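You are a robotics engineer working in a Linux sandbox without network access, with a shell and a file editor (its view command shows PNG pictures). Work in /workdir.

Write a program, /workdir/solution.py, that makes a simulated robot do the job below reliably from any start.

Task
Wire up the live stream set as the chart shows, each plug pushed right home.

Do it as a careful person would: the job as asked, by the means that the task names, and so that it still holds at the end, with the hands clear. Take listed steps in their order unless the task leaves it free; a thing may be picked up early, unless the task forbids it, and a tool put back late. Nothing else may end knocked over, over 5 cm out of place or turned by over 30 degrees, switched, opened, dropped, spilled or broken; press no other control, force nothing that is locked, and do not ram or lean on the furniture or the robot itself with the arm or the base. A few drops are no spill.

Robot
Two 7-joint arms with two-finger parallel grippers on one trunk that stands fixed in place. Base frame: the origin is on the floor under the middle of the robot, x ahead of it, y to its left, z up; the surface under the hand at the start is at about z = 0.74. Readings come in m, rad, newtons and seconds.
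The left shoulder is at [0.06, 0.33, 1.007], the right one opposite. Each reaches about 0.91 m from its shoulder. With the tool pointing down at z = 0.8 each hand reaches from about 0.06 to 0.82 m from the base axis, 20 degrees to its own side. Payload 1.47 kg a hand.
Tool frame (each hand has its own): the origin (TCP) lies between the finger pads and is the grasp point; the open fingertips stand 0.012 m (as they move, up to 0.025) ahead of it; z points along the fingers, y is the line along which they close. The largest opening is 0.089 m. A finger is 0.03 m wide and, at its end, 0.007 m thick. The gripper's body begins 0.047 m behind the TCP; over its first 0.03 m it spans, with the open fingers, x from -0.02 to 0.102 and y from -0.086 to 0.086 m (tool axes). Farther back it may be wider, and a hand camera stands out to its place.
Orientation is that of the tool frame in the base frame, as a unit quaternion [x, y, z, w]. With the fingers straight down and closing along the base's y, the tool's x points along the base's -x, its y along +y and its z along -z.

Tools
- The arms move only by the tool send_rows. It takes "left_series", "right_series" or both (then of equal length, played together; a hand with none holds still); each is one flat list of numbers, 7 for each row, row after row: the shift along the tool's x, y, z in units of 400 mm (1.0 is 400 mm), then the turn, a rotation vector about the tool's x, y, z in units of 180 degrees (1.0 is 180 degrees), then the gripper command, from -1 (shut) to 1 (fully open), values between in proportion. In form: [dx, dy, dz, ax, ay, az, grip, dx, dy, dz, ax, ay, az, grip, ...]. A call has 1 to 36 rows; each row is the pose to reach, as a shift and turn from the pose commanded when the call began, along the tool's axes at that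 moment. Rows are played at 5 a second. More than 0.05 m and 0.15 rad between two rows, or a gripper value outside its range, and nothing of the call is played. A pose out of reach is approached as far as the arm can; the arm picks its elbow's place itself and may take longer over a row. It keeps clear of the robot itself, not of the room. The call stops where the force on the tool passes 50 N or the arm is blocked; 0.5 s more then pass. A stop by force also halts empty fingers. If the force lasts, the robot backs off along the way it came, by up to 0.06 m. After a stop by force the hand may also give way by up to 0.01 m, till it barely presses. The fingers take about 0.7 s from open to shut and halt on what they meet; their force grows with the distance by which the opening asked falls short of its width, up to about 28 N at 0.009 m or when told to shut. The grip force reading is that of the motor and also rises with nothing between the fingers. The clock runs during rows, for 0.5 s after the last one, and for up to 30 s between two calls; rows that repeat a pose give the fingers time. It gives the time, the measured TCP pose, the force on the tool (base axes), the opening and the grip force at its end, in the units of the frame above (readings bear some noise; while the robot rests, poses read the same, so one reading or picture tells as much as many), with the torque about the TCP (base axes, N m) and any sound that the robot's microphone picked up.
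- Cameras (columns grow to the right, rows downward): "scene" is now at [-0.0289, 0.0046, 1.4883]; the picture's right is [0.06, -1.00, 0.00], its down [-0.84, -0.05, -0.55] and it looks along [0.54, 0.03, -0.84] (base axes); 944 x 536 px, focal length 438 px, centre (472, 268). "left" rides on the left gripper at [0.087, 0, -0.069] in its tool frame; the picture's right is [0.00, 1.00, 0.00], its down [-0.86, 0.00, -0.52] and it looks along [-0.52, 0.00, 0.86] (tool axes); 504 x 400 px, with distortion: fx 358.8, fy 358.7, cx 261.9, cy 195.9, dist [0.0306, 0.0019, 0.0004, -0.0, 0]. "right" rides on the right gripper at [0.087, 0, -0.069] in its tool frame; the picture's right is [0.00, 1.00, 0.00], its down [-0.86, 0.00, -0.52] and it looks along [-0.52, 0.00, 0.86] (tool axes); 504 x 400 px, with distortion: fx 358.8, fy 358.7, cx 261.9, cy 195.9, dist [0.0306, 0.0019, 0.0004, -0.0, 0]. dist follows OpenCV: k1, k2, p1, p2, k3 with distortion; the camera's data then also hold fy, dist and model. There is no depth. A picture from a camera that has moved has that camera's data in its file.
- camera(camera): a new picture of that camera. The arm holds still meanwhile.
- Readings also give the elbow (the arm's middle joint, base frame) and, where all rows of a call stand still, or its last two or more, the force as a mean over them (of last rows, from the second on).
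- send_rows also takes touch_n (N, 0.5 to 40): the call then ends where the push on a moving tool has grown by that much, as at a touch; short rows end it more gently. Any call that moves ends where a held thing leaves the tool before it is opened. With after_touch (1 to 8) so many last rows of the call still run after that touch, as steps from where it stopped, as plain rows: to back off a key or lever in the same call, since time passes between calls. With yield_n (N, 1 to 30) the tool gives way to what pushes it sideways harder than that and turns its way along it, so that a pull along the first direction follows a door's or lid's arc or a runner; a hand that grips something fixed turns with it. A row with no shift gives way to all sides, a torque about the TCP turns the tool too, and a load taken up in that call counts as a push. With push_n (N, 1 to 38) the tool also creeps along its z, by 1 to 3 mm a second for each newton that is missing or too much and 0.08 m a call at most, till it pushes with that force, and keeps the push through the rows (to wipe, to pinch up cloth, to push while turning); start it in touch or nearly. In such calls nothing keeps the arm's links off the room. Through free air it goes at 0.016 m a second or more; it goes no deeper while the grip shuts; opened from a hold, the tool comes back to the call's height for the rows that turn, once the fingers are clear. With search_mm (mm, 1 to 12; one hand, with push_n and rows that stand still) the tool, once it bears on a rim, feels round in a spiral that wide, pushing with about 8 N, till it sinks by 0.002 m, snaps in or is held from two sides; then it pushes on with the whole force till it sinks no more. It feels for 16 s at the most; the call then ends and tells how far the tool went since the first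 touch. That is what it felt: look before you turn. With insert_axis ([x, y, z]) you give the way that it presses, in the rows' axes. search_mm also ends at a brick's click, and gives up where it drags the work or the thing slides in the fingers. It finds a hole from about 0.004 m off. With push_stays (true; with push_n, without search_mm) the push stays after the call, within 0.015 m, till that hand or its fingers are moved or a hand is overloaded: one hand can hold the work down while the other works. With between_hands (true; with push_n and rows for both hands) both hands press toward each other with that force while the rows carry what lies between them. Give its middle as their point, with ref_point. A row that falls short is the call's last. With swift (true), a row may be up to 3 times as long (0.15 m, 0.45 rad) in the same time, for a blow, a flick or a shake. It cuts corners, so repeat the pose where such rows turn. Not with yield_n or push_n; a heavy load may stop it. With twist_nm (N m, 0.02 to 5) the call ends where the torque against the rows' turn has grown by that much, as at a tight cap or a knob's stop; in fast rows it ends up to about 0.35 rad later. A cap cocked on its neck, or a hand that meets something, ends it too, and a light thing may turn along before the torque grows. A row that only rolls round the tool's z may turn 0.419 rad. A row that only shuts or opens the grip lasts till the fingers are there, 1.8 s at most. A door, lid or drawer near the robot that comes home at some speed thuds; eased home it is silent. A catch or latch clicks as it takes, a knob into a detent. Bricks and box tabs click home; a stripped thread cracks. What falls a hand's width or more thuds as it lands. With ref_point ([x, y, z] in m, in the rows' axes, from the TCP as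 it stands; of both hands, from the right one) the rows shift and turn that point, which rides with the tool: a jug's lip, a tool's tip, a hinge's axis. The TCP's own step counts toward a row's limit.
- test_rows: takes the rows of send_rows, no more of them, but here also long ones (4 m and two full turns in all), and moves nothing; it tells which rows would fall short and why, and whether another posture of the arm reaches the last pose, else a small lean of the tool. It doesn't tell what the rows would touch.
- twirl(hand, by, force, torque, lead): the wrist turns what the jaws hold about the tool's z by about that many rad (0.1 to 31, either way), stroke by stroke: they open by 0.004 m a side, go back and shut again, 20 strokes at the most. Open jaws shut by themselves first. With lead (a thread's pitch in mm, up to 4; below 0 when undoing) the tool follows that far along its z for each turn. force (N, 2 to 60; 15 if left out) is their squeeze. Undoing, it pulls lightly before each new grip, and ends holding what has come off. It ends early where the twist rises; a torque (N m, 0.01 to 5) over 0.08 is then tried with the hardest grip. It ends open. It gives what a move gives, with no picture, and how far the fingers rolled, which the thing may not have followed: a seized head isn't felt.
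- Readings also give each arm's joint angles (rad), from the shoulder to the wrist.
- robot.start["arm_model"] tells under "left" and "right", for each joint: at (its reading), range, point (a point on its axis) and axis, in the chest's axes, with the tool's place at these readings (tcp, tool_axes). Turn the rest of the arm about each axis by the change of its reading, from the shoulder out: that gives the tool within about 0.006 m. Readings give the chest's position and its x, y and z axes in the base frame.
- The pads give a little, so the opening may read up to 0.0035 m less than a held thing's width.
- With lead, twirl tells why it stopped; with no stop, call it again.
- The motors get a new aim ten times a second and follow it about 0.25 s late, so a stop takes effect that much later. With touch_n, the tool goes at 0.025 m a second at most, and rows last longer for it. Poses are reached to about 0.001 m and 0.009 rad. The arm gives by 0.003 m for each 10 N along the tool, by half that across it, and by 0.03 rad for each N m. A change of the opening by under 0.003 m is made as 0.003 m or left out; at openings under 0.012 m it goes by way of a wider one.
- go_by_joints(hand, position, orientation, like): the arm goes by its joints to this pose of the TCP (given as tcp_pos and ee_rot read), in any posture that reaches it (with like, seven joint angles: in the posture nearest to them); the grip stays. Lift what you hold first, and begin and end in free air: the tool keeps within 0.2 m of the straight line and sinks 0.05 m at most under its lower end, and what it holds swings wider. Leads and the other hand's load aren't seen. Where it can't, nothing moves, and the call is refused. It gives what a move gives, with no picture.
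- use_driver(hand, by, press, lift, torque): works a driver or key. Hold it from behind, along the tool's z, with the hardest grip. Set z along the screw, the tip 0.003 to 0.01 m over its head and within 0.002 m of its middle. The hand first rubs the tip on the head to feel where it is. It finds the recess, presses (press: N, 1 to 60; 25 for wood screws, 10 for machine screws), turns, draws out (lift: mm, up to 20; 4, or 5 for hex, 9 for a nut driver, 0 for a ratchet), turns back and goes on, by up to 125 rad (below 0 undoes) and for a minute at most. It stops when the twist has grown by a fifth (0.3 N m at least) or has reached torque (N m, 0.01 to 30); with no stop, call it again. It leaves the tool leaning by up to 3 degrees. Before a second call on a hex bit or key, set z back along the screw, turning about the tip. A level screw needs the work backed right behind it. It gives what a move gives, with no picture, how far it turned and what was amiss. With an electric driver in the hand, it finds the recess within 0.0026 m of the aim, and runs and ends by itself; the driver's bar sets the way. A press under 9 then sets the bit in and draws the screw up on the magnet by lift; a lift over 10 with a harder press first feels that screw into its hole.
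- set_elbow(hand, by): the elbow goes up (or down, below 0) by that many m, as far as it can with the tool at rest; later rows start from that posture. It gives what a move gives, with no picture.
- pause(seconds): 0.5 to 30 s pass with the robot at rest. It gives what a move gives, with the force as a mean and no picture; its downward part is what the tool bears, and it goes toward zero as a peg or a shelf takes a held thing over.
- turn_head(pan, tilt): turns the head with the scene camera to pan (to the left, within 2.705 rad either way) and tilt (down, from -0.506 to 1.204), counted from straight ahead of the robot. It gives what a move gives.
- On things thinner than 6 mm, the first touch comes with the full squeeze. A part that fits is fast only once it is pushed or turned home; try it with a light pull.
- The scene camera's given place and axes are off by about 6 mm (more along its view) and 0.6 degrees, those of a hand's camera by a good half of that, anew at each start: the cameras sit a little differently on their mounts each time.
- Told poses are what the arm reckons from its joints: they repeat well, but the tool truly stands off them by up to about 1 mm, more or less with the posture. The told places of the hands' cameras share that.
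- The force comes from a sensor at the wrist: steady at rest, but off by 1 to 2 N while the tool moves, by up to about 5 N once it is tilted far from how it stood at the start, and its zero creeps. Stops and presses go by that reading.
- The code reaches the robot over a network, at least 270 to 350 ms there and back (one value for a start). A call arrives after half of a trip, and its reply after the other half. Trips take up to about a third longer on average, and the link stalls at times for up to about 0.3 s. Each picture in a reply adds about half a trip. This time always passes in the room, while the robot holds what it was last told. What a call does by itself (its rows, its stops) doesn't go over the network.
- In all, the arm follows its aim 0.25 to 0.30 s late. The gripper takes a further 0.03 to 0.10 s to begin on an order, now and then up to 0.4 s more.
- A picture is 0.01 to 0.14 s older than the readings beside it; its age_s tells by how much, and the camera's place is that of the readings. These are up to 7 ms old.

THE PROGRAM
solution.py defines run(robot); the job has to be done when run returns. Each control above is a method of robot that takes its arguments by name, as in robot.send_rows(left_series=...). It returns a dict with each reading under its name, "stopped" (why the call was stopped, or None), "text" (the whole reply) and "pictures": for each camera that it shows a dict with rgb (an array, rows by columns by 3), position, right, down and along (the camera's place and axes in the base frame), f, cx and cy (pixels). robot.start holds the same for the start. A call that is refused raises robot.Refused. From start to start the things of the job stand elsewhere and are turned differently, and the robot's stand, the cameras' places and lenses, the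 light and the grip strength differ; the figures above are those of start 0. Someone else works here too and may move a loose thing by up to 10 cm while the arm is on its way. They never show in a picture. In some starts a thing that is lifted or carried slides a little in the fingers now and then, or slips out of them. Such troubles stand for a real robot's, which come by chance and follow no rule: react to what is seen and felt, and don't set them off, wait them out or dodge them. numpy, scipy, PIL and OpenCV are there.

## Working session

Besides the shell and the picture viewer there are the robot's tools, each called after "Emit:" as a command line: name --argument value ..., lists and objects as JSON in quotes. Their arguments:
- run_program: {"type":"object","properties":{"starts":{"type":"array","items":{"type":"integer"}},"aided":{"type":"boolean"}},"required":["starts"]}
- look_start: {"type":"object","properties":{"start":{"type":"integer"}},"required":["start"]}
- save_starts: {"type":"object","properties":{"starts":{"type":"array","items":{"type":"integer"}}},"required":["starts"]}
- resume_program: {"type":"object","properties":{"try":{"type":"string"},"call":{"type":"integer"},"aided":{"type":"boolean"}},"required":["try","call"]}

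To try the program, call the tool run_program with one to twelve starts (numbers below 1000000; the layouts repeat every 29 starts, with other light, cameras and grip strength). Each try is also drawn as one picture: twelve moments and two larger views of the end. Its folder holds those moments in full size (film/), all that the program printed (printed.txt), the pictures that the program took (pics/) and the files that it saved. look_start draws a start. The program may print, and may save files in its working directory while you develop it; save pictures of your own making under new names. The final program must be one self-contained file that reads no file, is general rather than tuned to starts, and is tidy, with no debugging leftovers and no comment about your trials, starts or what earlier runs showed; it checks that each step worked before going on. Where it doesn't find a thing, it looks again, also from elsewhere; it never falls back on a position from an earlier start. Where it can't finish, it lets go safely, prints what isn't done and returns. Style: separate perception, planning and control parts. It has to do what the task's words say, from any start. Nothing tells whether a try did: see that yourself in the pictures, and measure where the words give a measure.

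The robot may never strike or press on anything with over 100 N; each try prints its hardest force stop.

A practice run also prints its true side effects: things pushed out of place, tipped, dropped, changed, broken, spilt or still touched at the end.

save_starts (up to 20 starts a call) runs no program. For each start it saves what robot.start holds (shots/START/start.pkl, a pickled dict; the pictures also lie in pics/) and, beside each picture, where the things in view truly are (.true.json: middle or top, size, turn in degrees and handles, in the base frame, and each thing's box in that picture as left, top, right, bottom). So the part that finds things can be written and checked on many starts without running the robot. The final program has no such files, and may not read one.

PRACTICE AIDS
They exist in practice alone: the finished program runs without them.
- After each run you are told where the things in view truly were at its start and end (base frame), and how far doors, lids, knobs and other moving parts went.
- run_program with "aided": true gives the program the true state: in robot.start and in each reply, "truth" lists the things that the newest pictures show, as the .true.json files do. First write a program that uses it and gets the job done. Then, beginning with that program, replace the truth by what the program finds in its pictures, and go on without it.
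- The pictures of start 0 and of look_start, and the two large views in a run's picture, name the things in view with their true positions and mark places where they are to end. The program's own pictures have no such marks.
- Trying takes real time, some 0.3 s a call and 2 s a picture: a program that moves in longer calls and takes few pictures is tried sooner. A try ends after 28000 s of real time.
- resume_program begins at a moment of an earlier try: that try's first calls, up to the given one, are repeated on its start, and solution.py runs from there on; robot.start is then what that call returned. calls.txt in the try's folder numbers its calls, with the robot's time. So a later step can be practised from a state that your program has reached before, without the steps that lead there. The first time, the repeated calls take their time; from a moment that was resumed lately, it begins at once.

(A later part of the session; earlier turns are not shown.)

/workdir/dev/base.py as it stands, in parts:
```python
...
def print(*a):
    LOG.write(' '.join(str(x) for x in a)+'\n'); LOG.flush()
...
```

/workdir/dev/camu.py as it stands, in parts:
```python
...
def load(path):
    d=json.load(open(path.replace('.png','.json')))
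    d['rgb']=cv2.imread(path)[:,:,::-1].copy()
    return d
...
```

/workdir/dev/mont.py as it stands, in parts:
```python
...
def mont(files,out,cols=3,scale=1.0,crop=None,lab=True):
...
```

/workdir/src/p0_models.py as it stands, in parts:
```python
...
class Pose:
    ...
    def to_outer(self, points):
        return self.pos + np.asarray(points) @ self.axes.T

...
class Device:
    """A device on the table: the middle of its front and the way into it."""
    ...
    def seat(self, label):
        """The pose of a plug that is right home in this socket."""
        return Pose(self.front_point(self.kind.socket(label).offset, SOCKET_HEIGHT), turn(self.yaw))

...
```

```bash
cd /workdir && cat dev/base.py dev/e12.py dev/lib.py dev/dl.py dev/ld.py dev/mont.py
```

```text
import numpy as np, cv2, pickle, os, time
from scipy.spatial.transform import Rotation as Rot
LOG=open('log.txt','w')
np.set_printoptions(suppress=True,linewidth=200)
def print(*a):
    LOG.write(' '.join(str(x) for x in a)+'\n'); LOG.flush()
DOWN = np.diag([-1.0, 1.0, -1.0])
def rz(a): return Rot.from_euler('z', a).as_matrix()
def ry(a): return Rot.from_euler('y', a).as_matrix()
def rx(a): return Rot.from_euler('x', a).as_matrix()
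def tool(yaw=0, tilt=0, flip=False):
    R = rz(np.radians(yaw)) @ ry(-np.radians(tilt)) @ DOWN
    return R @ rz(np.pi) if flip else R
def g(w): return 2*w/0.089-1
def u(a): return np.array([np.cos(np.radians(a)),np.sin(np.radians(a)),0])
class Ctl:
    def __init__(s, robot):
        s.r = robot; s.last = robot.start; s.grip = {'left': 1.0, 'right': 1.0}; s.n = 0
        s.cmd={h:s.pose(h) for h in s.grip}
    def pose(s, h):
        return np.array(s.last[h + '_tcp_pos']), Rot.from_quat(s.last[h + '_ee_rot']).as_matrix()
    def rows(s, h, p, R, grip=None, step=0.04, n=None, hold=0):
        p0, R0 = s.cmd[h]
        d = R0.T @ (np.array(p) - p0); w = Rot.from_matrix(R0.T @ R).as_rotvec()
        if n is None: n = int(max(1, np.ceil(np.linalg.norm(d) / step), np.ceil(np.linalg.norm(w) / 0.13)))
        if grip is not None: s.grip[h] = grip
        out = []
        for i in list(range(1, n + 1)) + [n] * hold:
            out += list(d * i / n / 0.4) + list(w * i / n / np.pi) + [s.grip[h]]
        return [float(x) for x in out]
    def extra(s):
        return [(k,v) for k,v in s.last.items() if not k.startswith(('left_','right_','left j','right j','chest','head','text','pict','time','truth','stopped ','stops'))and v is not None]
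    def move(s, h, p, R, grip=None, step=0.04, hold=0, quiet=False, **kw):
        s.last = s.r.send_rows(**{h + '_series': s.rows(h, p, R, grip, step, hold=hold)}, **kw)
        pp, RR = s.pose(h)
        s.cmd[h]=(pp,RR) if s.last['stopped'] or 'push_n' in kw else (np.array(p,float),R)
        if not quiet: print('move', h, 't', s.last['time'], np.round(pp, 4), 'err', np.round((pp - p) * 1000, 1), round(np.degrees(Rot.from_matrix(RR.T @ R).magnitude()), 2), 'F', s.last[h + '_contact_force'], 'w', s.last[h + '_width'], s.extra())
        return s.last
    def snap(s, cam, tag=''):
        r = s.r.camera(camera=cam); s.n += 1
        pickle.dump(r, open(f'snap_{s.n:03d}_{cam}_{tag}.pkl', 'wb'))
        pickle.dump(s.last,open(f'state_{s.n:03d}.pkl','wb'))
        return r
def test(c,h,poses):
    p0,R0=c.cmd[h]; rows=[]
    for p,R in poses: rows+=list(R0.T@(np.array(p)-p0)/0.4)+list(Rot.from_matrix(R0.T@R).as_rotvec()/np.pi)+[1]
    return c.r.test_rows(**{h+'_series':[float(x) for x in rows]})
def run(robot):
    c = Ctl(robot)
    c.move('left',[0.4,0.35,0.95],tool(),quiet=True); c.move('right',[0.35,-0.45,1.0],tool(),quiet=True)
    for P in ([([0.6,0.3,0.8],tool())],[([0.6,0.45,0.8],tool(-40))],[([0.6,0.3,0.8],tool()),([0.8,0,0.8],tool())],[([0.5,0.3,0.8],tool(90)),([0.5,0.3,0.8],tool(175))]):
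        r=test(c,'left',P); print({k:v for k,v in r.items()})
    for x in (0.45,0.55,0.65,0.72):
        for y in (0.48,0.35,0.2,0.05,-0.1,-0.2):
            r=test(c,'left',[([x,y,0.8],tool(30))]+[([x,y,0.8],tool(a)) for a in range(20,-91,-10)])
            print(x,y,r['text'][:150])
import glob,sys,pickle,time,json
sys.path.insert(0,'/workdir/dev')
from mont import mont
for f in sorted(glob.glob('/workdir/src/p*.py')): exec(compile(open(f).read(),f,'exec'))
np.set_printoptions(suppress=True,precision=4,linewidth=200)
from lib import *
from ld import snaps
DEV0={'microphone':(0.6439,0.3122,21),'mixer':(0.6188,0.1303,-0.5),'charger':(0.5904,-0.066,-9.1),'phone dock':(0.5841,-0.2262,-6.6),'ring light':(0.5887,-0.3956,0)}
def dev0(n): x,y,a=DEV0[n]; return Device(DEVICES[n],x,y,a*DEG)
def tp(s): h=s['h']; return Pose(np.array(s['st'][h+'_tcp_pos']),Rotation.from_quat(s['st'][h+'_ee_rot']).as_matrix())
def views(D):
    S=snaps(D); FIX={};W={}
    for h in HANDS:
        L=[s for s in S if s['h']==h]; F=[s for s in L if s['tag']=='fing']
        M=[tp(s).inverse()@told_camera_pose(s['pic']) for s in L]
        told=Pose(np.median([m.pos for m in M],0),Rotation.from_matrix([m.axes for m in M]).mean().as_matrix())
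        FIX[h]=told.inverse()@calibrate_mount([(s['pic'],s['st'][h+'_width']) for s in F],told); W[h]=table_white(F[0]['pic'])
    for s in S:
        h=s['h']; s['v']=View(s['pic'],told_camera_pose(s['pic'])@FIX[h],W[h]); s['v'].hide_fingers(tp(s),s['st'][h+'_width'])
    return S
def show(v): return np.clip(v.rgb[:,:,::-1]*200,0,255).astype(np.uint8).copy()
import pickle,glob,numpy as np,cv2,sys
sys.path.insert(0,'/workdir/dev')
from camu import *
from mont import mont
from scipy.spatial.transform import Rotation as Rot
np.set_printoptions(suppress=True,precision=4,linewidth=200)
def snaps(D):
    out=[]
    for f in sorted(glob.glob(D+'/snap_*')):
        n=f.split('snap_')[1][:3]; r=pickle.load(open(f,'rb')); h=list(r['pictures'])[0]
        try: st=pickle.load(open(f'{D}/state_{n}.pkl','rb'))
        except Exception: st=None
        out.append(dict(n=int(n),h=h,pic=r['pictures'][h],st=st,tag=f[:-4].split('_')[-1],truth=r.get('truth')))
    return out
import sys,cv2,numpy as np
def mont(files,out,cols=3,scale=1.0,crop=None,lab=True):
    ims=[]
    for f in files:
        im=cv2.imread(f) if isinstance(f,str) else f
        if crop: im=im[crop[1]:crop[3],crop[0]:crop[2]]
        im=cv2.resize(im,None,fx=scale,fy=scale,interpolation=cv2.INTER_CUBIC if scale>1 else cv2.INTER_AREA)
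        if lab and isinstance(f,str): cv2.putText(im,f.split('/')[-1][:-4],(3,14),0,0.45,(0,0,255),1)
        ims.append(im)
    h=max(i.shape[0] for i in ims); w=max(i.shape[1] for i in ims)
    rows=(len(ims)+cols-1)//cols
    M=np.zeros((rows*h,cols*w,3),np.uint8)
    for k,i in enumerate(ims): M[k//cols*h:k//cols*h+i.shape[0],k%cols*w:k%cols*w+i.shape[1]]=i
    cv2.imwrite(out,M)
if __name__=='__main__':
    mont(sys.argv[4:],sys.argv[1],int(sys.argv[2]),float(sys.argv[3]))
```

```bash
cd /workdir && cat dev/e10.py dev/e11.py dev/t10.py dev/t11.py dev/t12.py; ls runs shots/0 shots/0/*; python3 -c "
import json;d=json.load(open('shots/0/pics/000_scene.true.json')) if False else None
import glob;print(glob.glob('shots/0/**/*.json',recursive=True))"
```

```text
FIX={}
def look(c,h,tag):
    pic=c.snap(h,tag)['pictures'][h]
    return View(pic,told_camera_pose(pic)@FIX[h])
def job(c,name,h,cen,yaw,total,pin,dev,label,order):
    gp=np.array(cen)+u(yaw)*(total/2-pin-0.019); gp[2]=0.7665
    c.move(h,gp+[0,0,0.04],tool(yaw),grip=g(0.04),quiet=True)
    c.move(h,gp,tool(yaw),step=0.015,hold=1,quiet=True)
    c.move(h,gp,tool(yaw),grip=-1,hold=3,quiet=True); dz=c.pose(h)[0][2]-cen[2]
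    c.move(h,gp+[0,0,0.04],tool(yaw),step=0.015,quiet=True)
    syaw=dev.yaw/DEG; sock=dev.seat(label).pos
    home=np.array(sock)-u(syaw)*0.019+[0,0,dz]; R=tool(syaw); L=rz(np.radians(syaw))
    tgt=home-u(syaw)*(pin+0.005)
    c.move(h,tgt-u(syaw)*0.02,R,step=0.015,hold=1,quiet=True)
    c.move(h,tgt,R,step=0.005,hold=1,quiet=True)
    st={'dev':dev,'snap':False}
    def rep(t):
        d,seen=refine_front([look(c,h,'w')],st['dev'],yaw_spread=2*DEG)
        if d: st['dev']=d
        cr=L.T@(st['dev'].seat(label).pos-sock)*1000; tp=L.T@(c.pose(h)[0]-home)*1000
        st['snap']|='heard' in c.last
        print(name,t,'depth %.1f'%(tp[0]-cr[0]),'tool',tp.round(1),'dev',cr[:2].round(1),'%.1f'%(st['dev'].yaw/DEG-syaw),len(seen),(L.T@c.last[h+'_contact_force']).round(1),c.last.get('heard',''),(c.last['stopped'] or '')[:30])
    rep('pre')
    c.move(h,home,R,step=0.002,touch_n=7,quiet=True)
    c.move(h,*c.cmd[h],hold=10,push_n=9,insert_axis=[-1,0,0],quiet=True); rep('push')
    W={'yaw':(5,0.05/np.pi),'pitch':(4,0.05/np.pi),'roll':(3,0.12/np.pi),'lat':(1,0.002/0.4),'vert':(2,0.002/0.4)}
    for push in (9,11):
      for k in order:
        ax,amp=W[k]; rows=[]
        for a in np.sin(np.arange(1,33)/8*2*np.pi)*amp:
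            w=[0]*6; w[ax]=float(a); rows+=w+[-1]
        rows+=[0]*6+[-1]
        c.last=c.r.send_rows(**{h+'_series':rows},push_n=push,insert_axis=[-1,0,0],ref_point=[-0.019-pin*0.6,0,float(dz)]); c.cmd[h]=c.pose(h); rep(f'{k} {push}')
        if st['snap']: break
      if st['snap']: break
    c.move(h,*c.pose(h),hold=2,quiet=True)
    c.move(h,*c.cmd[h],grip=g(0.03),hold=2,quiet=True)
    c.move(h,c.cmd[h][0]+[0,0,0.04],R,quiet=True)
    c.move(h,c.cmd[h][0]+[0.03,0,0.05],R,grip=1,quiet=True); c.snap(h,'top')
    c.move(h,c.cmd[h][0]+[-0.1,0,0.0],R,quiet=True)
def run(robot):
    c = Ctl(robot)
    c.move('left',[0.4,0.3,0.95],tool(),quiet=True); c.move('right',[0.4,-0.3,0.95],tool(),quiet=True)
    for h,sy in (('left',1),('right',-1)):
        sh=[];M=[]
        for w in (0.089,0.04):
            c.move(h,[0.40,sy*0.3,0.83],tool(0,0),grip=g(w),hold=4,quiet=True); pic=c.snap(h,'fing')['pictures'][h]
            sh.append((pic,c.last[h+'_width'])); M.append(Pose(*c.pose(h)).inverse()@told_camera_pose(pic))
        FIX[h]=M[0].inverse()@calibrate_mount(sh,M[0])
    k=int(robot.start['left_tcp_pos'][0]*1e4)%5
    O=['yaw','pitch','roll','lat','vert']; O=O[k:]+O[:k]
    job(c,'usbc','left',[0.497,0.149,0.745],20,0.044,0.0065,Device(DEVICES['mixer'],0.6188,0.1303,-0.5*DEG),'POWER',O)
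    c.move('left',[0.4,0.35,0.95],tool(),quiet=True)
    job(c,'usba','right',[0.414,-0.072,0.745],-9,0.051,0.012,Device(DEVICES['charger'],0.5904,-0.066,-9.1*DEG),'PHONE',O[2:]+O[:2])
def job(c,name,h,cen,yaw,total,pin,sock,syaw):
    gp=np.array(cen)+u(yaw)*(total/2-pin-0.019); gp[2]=0.7665
    c.move(h,gp+[0,0,0.04],tool(yaw),grip=g(0.04),quiet=True)
    c.move(h,gp,tool(yaw),step=0.015,hold=1,quiet=True)
    c.move(h,gp,tool(yaw),grip=-1,hold=3,quiet=True); dz=c.pose(h)[0][2]-cen[2]
    c.move(h,gp+[0,0,0.04],tool(yaw),step=0.015,quiet=True)
    home=np.array(sock)-u(syaw)*0.019+[0,0,dz]; R=tool(syaw); L=rz(np.radians(syaw))
    tgt=home-u(syaw)*(pin+0.005)
    c.move(h,tgt-u(syaw)*0.02,R,step=0.015,hold=1,quiet=True)
    for oy,oz in [(0,0),(1.2,0),(-1.2,0),(2,0),(-2,0),(3,0),(-3,0),(0,1.2),(0,-1.2),(0,2),(0,-2),(0,3),(0,-3),(0,5)]:
        o=L@[0,oy*1e-3,oz*1e-3]
        c.move(h,tgt+o,R,step=0.005,hold=1,quiet=True); e=(L.T@(c.pose(h)[0]-home)*1000)[1:].round(1)
        c.move(h,tgt+o+u(syaw)*0.008,R,step=0.002,hold=2,quiet=True)
        print(name,oy,oz,e,'->',(L.T@(c.pose(h)[0]-home+u(syaw)*pin)*1000).round(1),(L.T@c.last[h+'_contact_force']).round(1),c.extra())
        c.move(h,tgt+o,R,step=0.005,quiet=True)
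    c.move(h,tgt-u(syaw)*0.03,R,quiet=True)
    c.move(h,gp+[0,0,0.04],tool(yaw),quiet=True); c.move(h,gp,tool(yaw),step=0.015,quiet=True)
    c.move(h,*c.cmd[h],grip=g(0.03),hold=2,quiet=True)
    c.move(h,c.cmd[h][0]+[0,0,0.1],R,quiet=True)
def run(robot):
    c = Ctl(robot)
    c.move('left',[0.4,0.3,0.95],tool(),quiet=True); c.move('right',[0.4,-0.3,0.95],tool(),quiet=True)
    job(c,'jack','left',[0.523,0.345,0.7475],-24,0.076,0.030,[0.6439,0.3122,0.7742],21)
    job(c,'usbc','left',[0.497,0.149,0.745],20,0.044,0.0065,[0.6186,0.1083,0.7742],-0.5)
    c.move('left',[0.4,0.35,0.95],tool(),quiet=True)
    job(c,'barrel','right',[0.44,-0.417,0.7465],-3,0.050,0.0095,[0.5887,-0.3956,0.7739],0)
    job(c,'usba','right',[0.414,-0.072,0.745],-9,0.051,0.012,[0.5904,-0.066,0.7739],-9.1)
    job(c,'mini','right',[0.451,-0.024,0.746],9,0.052,0.014,[0.5868,-0.2025,0.7739],-6.6)
from dl import *
ims=[]
for D in sorted(glob.glob('../runs/009_*')):
  S={s['n']:s for s in views(D)}; 
  for n,name in ((9,'microphone'),(10,'microphone'),(11,'microphone'),(5,'microphone'),(23,'ring light'),(24,'ring light'),(25,'ring light'),(30,'charger'),(31,'charger'),(37,'phone dock'),(38,'phone dock'),(16,'mixer'),(17,'mixer')):
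    v=S[n]['v']; d=dev0(name); t=time.time(); r,seen=refine_front(v,d,yaw_spread=3*DEG)
    print(D[-2:],n,S[n]['tag'],name[:3],r and ((d.seat(d.kind.sockets[0].label).to_inner(r.seat(d.kind.sockets[0].label).pos)[:2]*1e3).round(1),round((r.yaw-d.yaw)/DEG,1)),sorted(seen))
  for n in (9,11,12,17):
    v=S[n]['v']; im=show(v); e=cv2.morphologyEx(v.unhidden,cv2.MORPH_GRADIENT,np.ones((2,2)))>0; im[e]=(0,255,255); ims.append(im[::-1,::-1][:220])
mont(ims,'../v/a.png',4,0.8)
from dl import *
ims=[]
for D in sorted(glob.glob('../runs/013_*')):
  S=views(D); log=open(D+'/log.txt').read().splitlines(); i=0
  for h,name,label,c,k in (('left','mixer','POWER','red',USB_C),('right','charger','PHONE','blue',USB_A)):
    d=dev0(name)
    for s in S:
        if s['h']!=h or s['tag'] not in('w','top'): continue
        v=s['v']; r,seen=refine_front(v,d,yaw_spread=3*DEG); d=r or d; seat=d.seat(label)
        if s['tag']=='w':
            l=log[i]; i+=1; x=seat.to_inner(tp(s).pos)[0]+0.019+(0.004 if k is USB_A else 0)
        else: l='top'; x=0
        f,sh=fit_plug([v],c,k,seat.nudged([x,0,0,0,0,0]),np.r_[3*MM,1*MM,.2*MM,1*DEG,3*DEG,2*DEG]); ch=seat.change_to(f)
        print(l[:30].ljust(30),'snap' in l,len(seen),'tool %.1f'%(x*1e3),'gap',(ch[:3]*1e3).round(1),(ch[3:]/DEG).round(1),round(sh,2))
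        if s['tag']=='top' or 'snap' in l or 'roll' in l:
            im=show(v); e=cv2.morphologyEx(v.unhidden,cv2.MORPH_GRADIENT,np.ones((2,2)))>0; im[e]=(0,255,255); ims.append(im[::-1,::-1][:300,100:400])
mont(ims,'../v/a.png',5)
from dl import *
import shutil
D='../runs/012_start58'
for n in (1,2,3,4):
    f=glob.glob(f'../runs/009_start58/snap_00{n}*')[0]; shutil.copy(f,D+'/'+f.split('/')[-1].replace('snap_00','snap_90')); shutil.copy(f'../runs/009_start58/state_00{n}.pkl',D+f'/state_90{n}.pkl')
S=views(D); ims=[]
for h,name,label,c,k in (('left','microphone','OUT','purple',JACK),('right','ring light','POWER','yellow',BARREL)):
    d=d0=dev0(name)
    for s in S:
        if s['h']!=h or s['tag']=='fing': continue
        v=s['v']; r,seen=refine_front(v,d,yaw_spread=3*DEG); d=r or d; seat=d.seat(label)
        x=seat.to_inner(tp(s).pos)[0]+0.019 if s['tag']!='top' else 0
        f,sh=fit_plug([v],c,k,seat.nudged([x,0,0,0,0,0]),np.r_[3*MM,1*MM,.2*MM,1*DEG,3*DEG,2*DEG]); ch=seat.change_to(f)
        print(s['tag'],seen,'dev',(d0.seat(label).to_inner(seat.pos)[:2]*1e3).round(1),'tool %.1f'%(x*1e3),'gap',(ch[:3]*1e3).round(1),(ch[3:]/DEG).round(1),round(sh,2))
shots/0/start.pkl

runs:
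003_start0
004_start0
005_start0
006_start0
007_start0
009_start0
009_start29
009_start58
009_start87
010_start29
010_start87
011_start0
011_start58
012_start58
013_start0
013_start29
014_start58
015_start0

shots/0:
pics
start.pkl

shots/0/pics:
000_left.json
000_left.png
000_left.true.json
000_right.json
000_right.png
000_right.true.json
000_scene.json
000_scene.png
000_scene.true.json
['shots/0/pics/000_left.json', 'shots/0/pics/000_scene.json', 'shots/0/pics/000_scene.true.json', 'shots/0/pics/000_right.true.json', 'shots/0/pics/000_left.true.json', 'shots/0/pics/000_right.json']
```

View /workdir/start0/pics/000_scene.png

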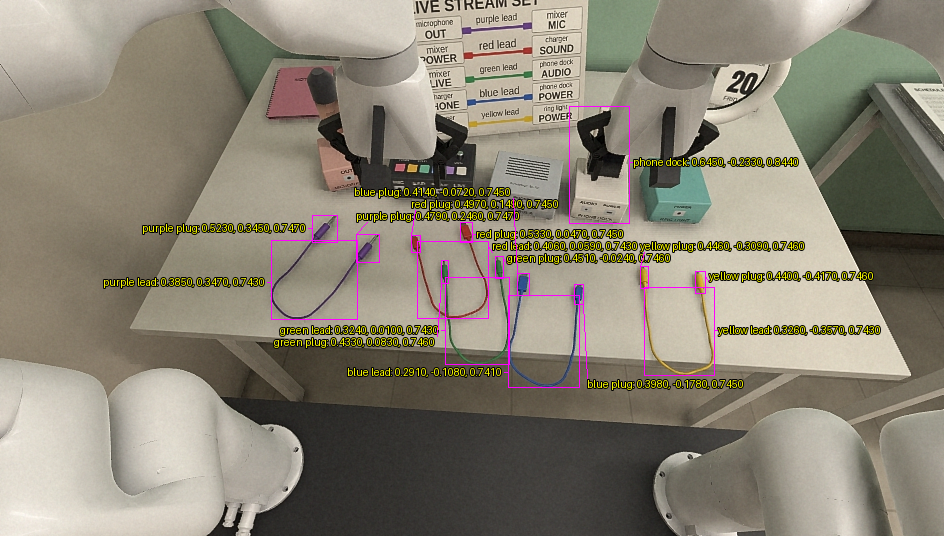

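```bash
cd /workdir && cat shots/0/pics/000_scene.true.json | python3 -c "
import json,sys
d=json.load(sys.stdin)
print(type(d))
for t in (d if isinstance(d,list) else d.items()): print(t)
" | cut -c1-330; python3 - <<'E'
import sys; sys.path.insert(0,'dev')
from mont import mont
mont([f'shots/{s}/pics/000_scene.png' for s in (3,5,8,10,13,16)],'v/a.png',2,1.5,(200,150,760,410),lab=False)
mont([f'shots/{s}/pics/000_scene.png' for s in (18,21,24,25,28,1)],'v/b.png',2,1.5,(200,150,760,410),lab=False)
E
ls runs/013_start0 | head -30; cat runs/013_start0/calls.txt | head -20
```

```text
<class 'dict'>
('time_s', 0.0)
('things', [{'name': 'purple lead', 'centre': [0.385, 0.347, 0.743], 'corners': [[0.356, 0.407, 0.742], [0.318, 0.333, 0.742], [0.446, 0.261, 0.747], [0.49, 0.359, 0.747]], 'top_z': 0.748, 'box': [271, 240, 357, 319]}, {'name': 'purple plug', 'centre': [0.523, 0.345, 0.747], 'size': [0.015, 0.015, 0.076], 'yaw': -114.0, 'tilt': 
calls.txt
film
film.png
log.txt
pics
printed.txt
snap_001_left_fing.pkl
snap_002_left_fing.pkl
snap_003_right_fing.pkl
snap_004_right_fing.pkl
snap_005_left_w.pkl
snap_006_left_w.pkl
snap_007_left_w.pkl
snap_008_left_w.pkl
snap_009_left_w.pkl
snap_010_left_w.pkl
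snap_011_left_w.pkl
snap_012_left_w.pkl
snap_013_left_w.pkl
snap_014_left_w.pkl
snap_015_left_w.pkl
snap_016_left_top.pkl
snap_017_right_w.pkl
snap_018_right_w.pkl
snap_019_right_w.pkl
snap_020_right_w.pkl
snap_021_right_w.pkl
snap_022_right_w.pkl
snap_023_right_w.pkl
snap_024_right_top.pkl
1 1.9 s send_rows
2 3.6 s send_rows
3 5.8 s send_rows
4 6.1 s camera
5 8.7 s send_rows
6 9.0 s camera
7 11.9 s send_rows
8 12.2 s camera
9 14.6 s send_rows
10 14.8 s camera
11 18.1 s send_rows
12 20.5 s send_rows
13 22.6 s send_rows
14 24.0 s send_rows
15 26.2 s send_rows
16 28.1 s send_rows
17 28.4 s camera
18 30.7 s send_rows
19 33.7 s send_rows
20 34.0 s camera
```

View /workdir/v/a.png

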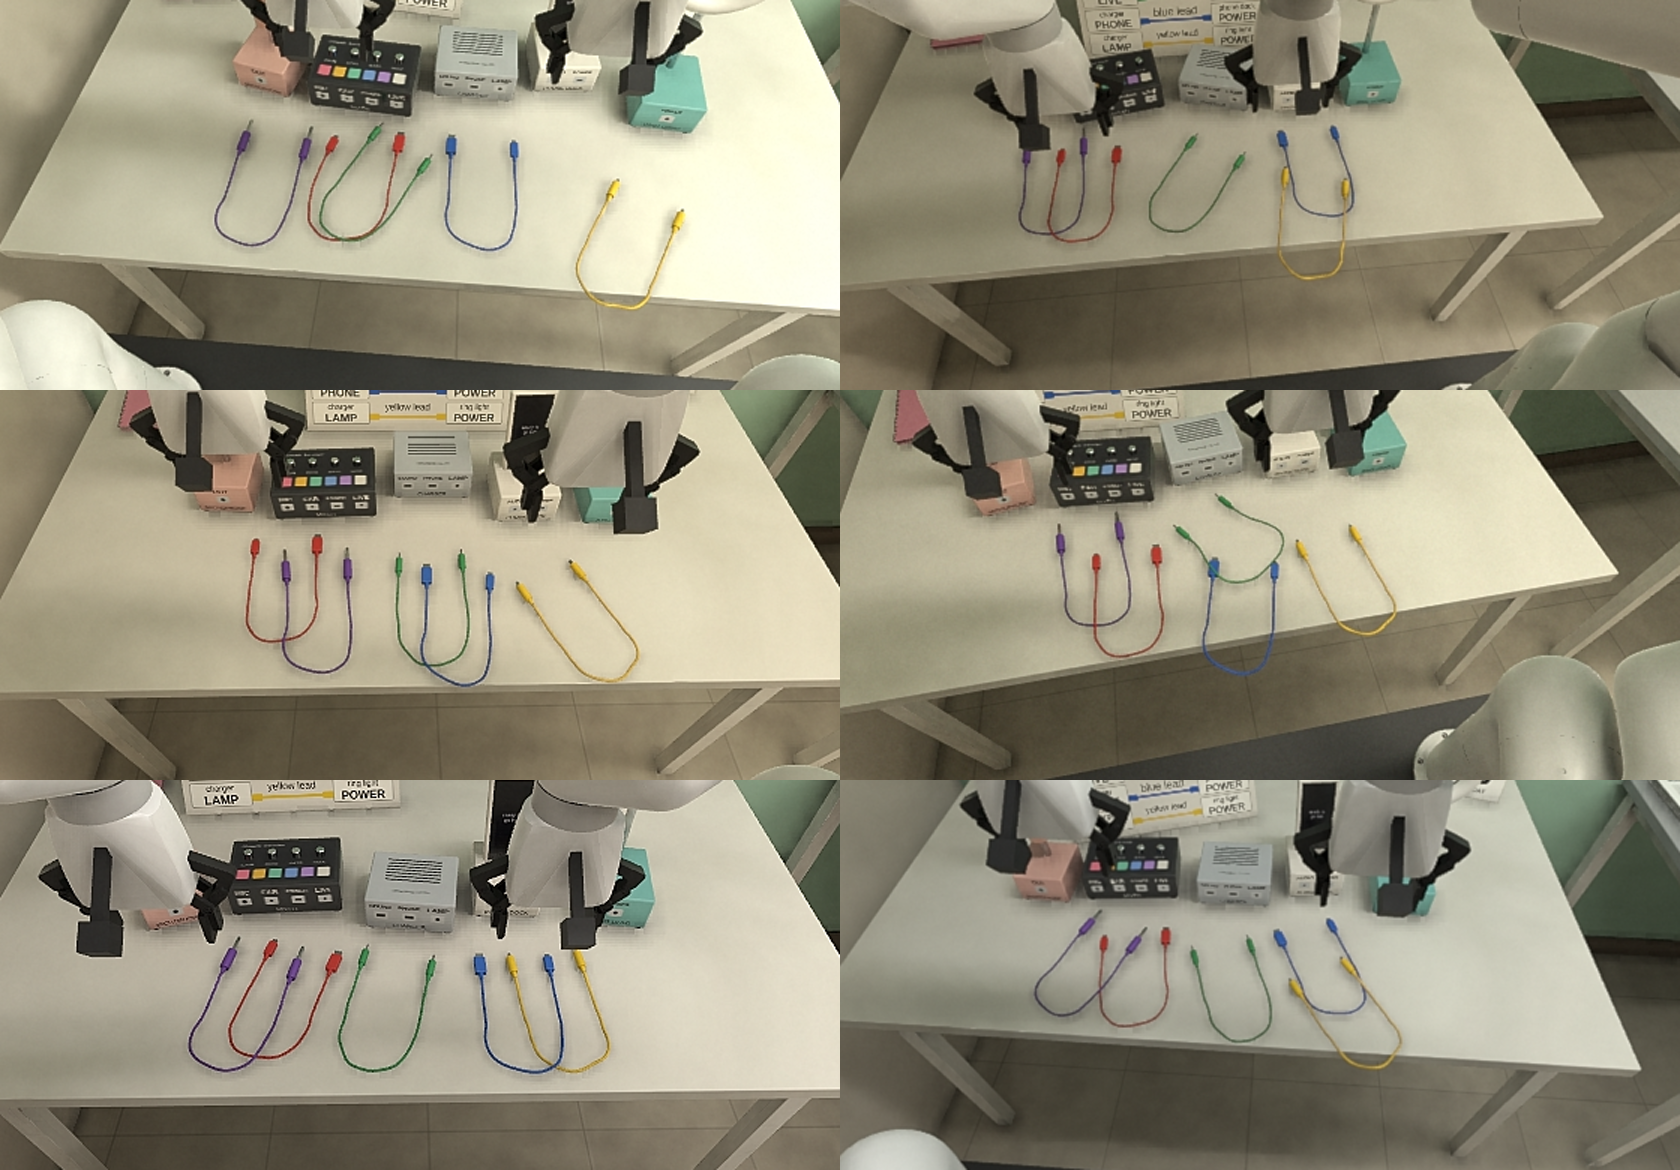

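View /workdir/v/b.png

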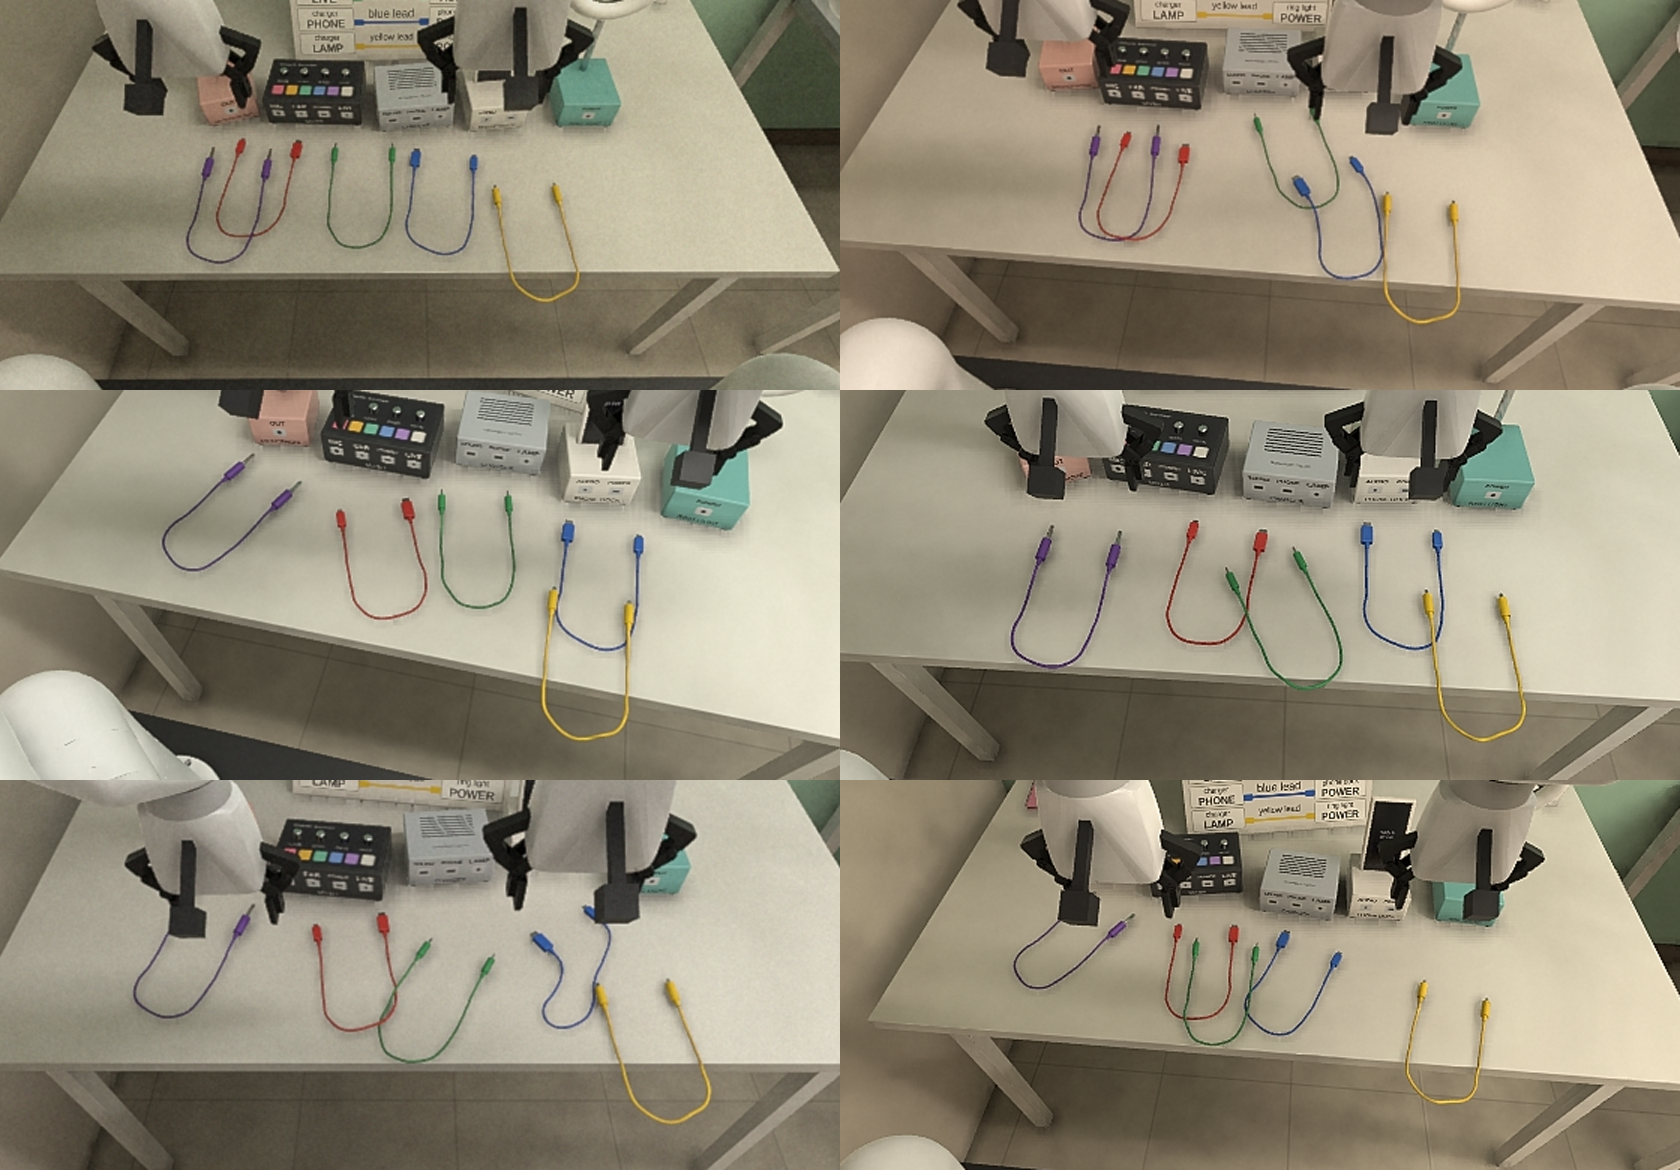

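```bash
cd /workdir/dev && python3 - <<'E'
import json
d=json.load(open('../shots/0/pics/000_scene.true.json'))
for t in d['things']: print({k:v for k,v in t.items() if k not in('box',)})
E
cat t13.py; python3 -c "
import pickle
d=pickle.load(open('/workdir/dev/devs.pkl','rb')); print(type(d), list(d.items())[:1] if isinstance(d,dict) else d[:1])"
```

```text
{'name': 'purple lead', 'centre': [0.385, 0.347, 0.743], 'corners': [[0.356, 0.407, 0.742], [0.318, 0.333, 0.742], [0.446, 0.261, 0.747], [0.49, 0.359, 0.747]], 'top_z': 0.748}
{'name': 'purple plug', 'centre': [0.523, 0.345, 0.747], 'size': [0.015, 0.015, 0.076], 'yaw': -114.0, 'tilt': 90, 'foot_top_z': [0.74, 0.755]}
{'name': 'purple plug', 'centre': [0.479, 0.246, 0.747], 'size': [0.015, 0.015, 0.076], 'yaw': -114.0, 'tilt': 90, 'foot_top_z': [0.74, 0.755]}
{'name': 'red lead', 'centre': [0.406, 0.059, 0.743], 'corners': [[0.478, 0.142, 0.745], [0.337, 0.074, 0.746], [0.364, 0.003, 0.743], [0.511, 0.039, 0.745]], 'top_z': 0.746}
{'name': 'red plug', 'centre': [0.497, 0.149, 0.745], 'size': [0.014, 0.01, 0.044], 'yaw': -70.0, 'tilt': 90, 'foot_top_z': [0.74, 0.749]}
{'name': 'red plug', 'centre': [0.533, 0.047, 0.745], 'size': [0.018, 0.01, 0.051], 'yaw': -70.0, 'tilt': 90, 'foot_top_z': [0.74, 0.75]}
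{'name': 'green lead', 'centre': [0.324, 0.01, 0.743], 'corners': [[0.41, 0.079, 0.746], [0.254, 0.03, 0.741], [0.272, -0.037, 0.742], [0.427, -0.028, 0.746]], 'top_z': 0.746}
{'name': 'green plug', 'centre': [0.433, 0.083, 0.746], 'size': [0.012, 0.012, 0.052], 'yaw': -80.0, 'tilt': 90, 'foot_top_z': [0.74, 0.752]}
{'name': 'green plug', 'centre': [0.451, -0.024, 0.746], 'size': [0.012, 0.012, 0.052], 'yaw': -81.0, 'tilt': 90, 'foot_top_z': [0.74, 0.752]}
{'name': 'blue lead', 'centre': [0.291, -0.108, 0.741], 'corners': [[0.247, -0.055, 0.74], [0.226, -0.137, 0.738], [0.378, -0.175, 0.745], [0.391, -0.068, 0.745]], 'top_z': 0.745}
{'name': 'blue plug', 'centre': [0.414, -0.072, 0.745], 'size': [0.018, 0.01, 0.051], 'yaw': -99.0, 'tilt': 90, 'foot_top_z': [0.74, 0.75]}
{'name': 'blue plug', 'centre': [0.398, -0.178, 0.745], 'size': [0.014, 0.01, 0.044], 'yaw': -99.0, 'tilt': 90, 'foot_top_z': [0.74, 0.749]}
{'name': 'yellow lead', 'centre': [0.326, -0.357, 0.743], 'corners': [[0.273, -0.314, 0.742], [0.271, -0.4, 0.742], [0.418, -0.416, 0.746], [0.423, -0.308, 0.746]], 'top_z': 0.747}
{'name': 'yellow plug', 'centre': [0.446, -0.309, 0.746], 'size': [0.013, 0.013, 0.05], 'yaw': -93.0, 'tilt': 90, 'foot_top_z': [0.74, 0.753]}
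{'name': 'yellow plug', 'centre': [0.44, -0.417, 0.746], 'size': [0.013, 0.013, 0.05], 'yaw': -93.0, 'tilt': 90, 'foot_top_z': [0.74, 0.753]}
{'name': 'phone dock', 'centre': [0.645, -0.233, 0.844], 'size': [0.11, 0.12, 0.207], 'yaw': -97.0, 'tilt': 0, 'foot_top_z': [0.74, 0.947]}
from lib import *
from dl import dev0
from ld import snaps
S=snaps('../runs/006_start0'); ims=[]
UPR={'microphone':(0.03,0.03,0.246),'phone dock':(0.03,0.04,0.207),'ring light':(0.04,0.1,0.378)}
def draw(v,im):
    for n,(f,hw,top) in UPR.items():
        d=dev0(n); P=Pose(d.front_point(0.,0.),turn(d.yaw))
        for x in (f,):
            q=np.array([[x,-hw,.066],[x,hw,.066],[x,hw,top],[x,-hw,top],[x,-hw,.066]]); q=np.vstack([np.linspace(a,b,10) for a,b in zip(q,q[1:])])
            if (v.pose.to_inner(P.to_outer(q))[:,2]>0.03).all(): cv2.polylines(im,[v.project(P.to_outer(q)).astype(np.int32)],False,(0,0,255),1)
        for x in np.arange(0,0.121,0.02): cv2.circle(im,tuple(v.project(P.to_outer([x,0,0.066])).astype(int)),2,(255,0,0),-1)
for s in S:
    if s['n'] in (17,18,19,41,42,43,45,46,47):
        v=View(s['pic'],told_camera_pose(s['pic']),1.); im=s['pic']['rgb'][:,:,::-1].copy(); draw(v,im); ims.append(im[::-1,::-1])
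mont(ims,'../v/a.png',3,0.8)
<class 'dict'> [((0, 'microphone'), (0.2528916597366333, np.float64(0.6605858641313783), np.float64(0.32555404274625604), np.float64(0.3490658503988659)))]
```

```bash
cd /workdir/dev && sed -i 's/im=s\[.pic.\]\[.rgb.\]\[:,:,::-1\].copy()/im=np.ascontiguousarray(s["pic"]["rgb"][:,:,::-1])/; s/cv2.circle(im,tuple(v.project(P.to_outer(\[x,0,0.066\])).astype(int))/cv2.circle(im,tuple(int(c) for c in np.clip(v.project(P.to_outer([x,0,0.066])),-999,999))/' t13.py && python3 t13.py; python3 - <<'E'
import sys; sys.path.insert(0,'/workdir/dev')
from lib import *
d=pickle.load(open('/workdir/dev/devs.pkl','rb'))
out=[]
for (s,n),(sc,x,y,a) in d.items():
    dev=Device(DEVICES[n],x,y,a)
    for so in dev.kind.sockets:
        p=dev.seat(so.label).to_outer([-0.02,0,0])
        out.append((min(np.hypot(p[0]-.06,p[1]-.33*k) for k in(1,-1)),s,n,so.label))
out.sort(reverse=True); print([(round(r,3),s,n[:3],l) for r,s,n,l in out[:25]]); print(np.percentile([o[0] for o in out],[10,50,75,90,95]))
E
```

```text
[(np.float64(0.821), 25, 'mic', 'OUT'), (np.float64(0.818), 25, 'pho', 'POWER'), (np.float64(0.802), 25, 'pho', 'AUDIO'), (np.float64(0.723), 14, 'cha', 'SOUND'), (np.float64(0.72), 5, 'mic', 'OUT'), (np.float64(0.72), 5, 'cha', 'PHONE'), (np.float64(0.716), 5, 'pho', 'POWER'), (np.float64(0.715), 5, 'cha', 'SOUND'), (np.float64(0.713), 5, 'pho', 'AUDIO'), (np.float64(0.713), 8, 'cha', 'SOUND'), (np.float64(0.705), 14, 'pho', 'AUDIO'), (np.float64(0.704), 7, 'rin', 'POWER'), (np.float64(0.704), 14, 'cha', 'PHONE'), (np.float64(0.704), 7, 'cha', 'LAMP'), (np.float64(0.704), 7, 'pho', 'POWER'), (np.float64(0.703), 14, 'mic', 'OUT'), (np.float64(0.695), 19, 'cha', 'SOUND'), (np.float64(0.695), 28, 'pho', 'AUDIO'), (np.float64(0.695), 28, 'cha', 'SOUND'),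 (np.float64(0.693), 8, 'cha', 'PHONE'), (np.float64(0.693), 26, 'pho', 'AUDIO'), (np.float64(0.693), 2, 'cha', 'SOUND'), (np.float64(0.692), 26, 'mic', 'OUT'), (np.float64(0.692), 26, 'cha', 'PHONE'), (np.float64(0.692), 8, 'pho', 'AUDIO')]
[0.5644 0.6238 0.6687 0.6863 0.6958]
```

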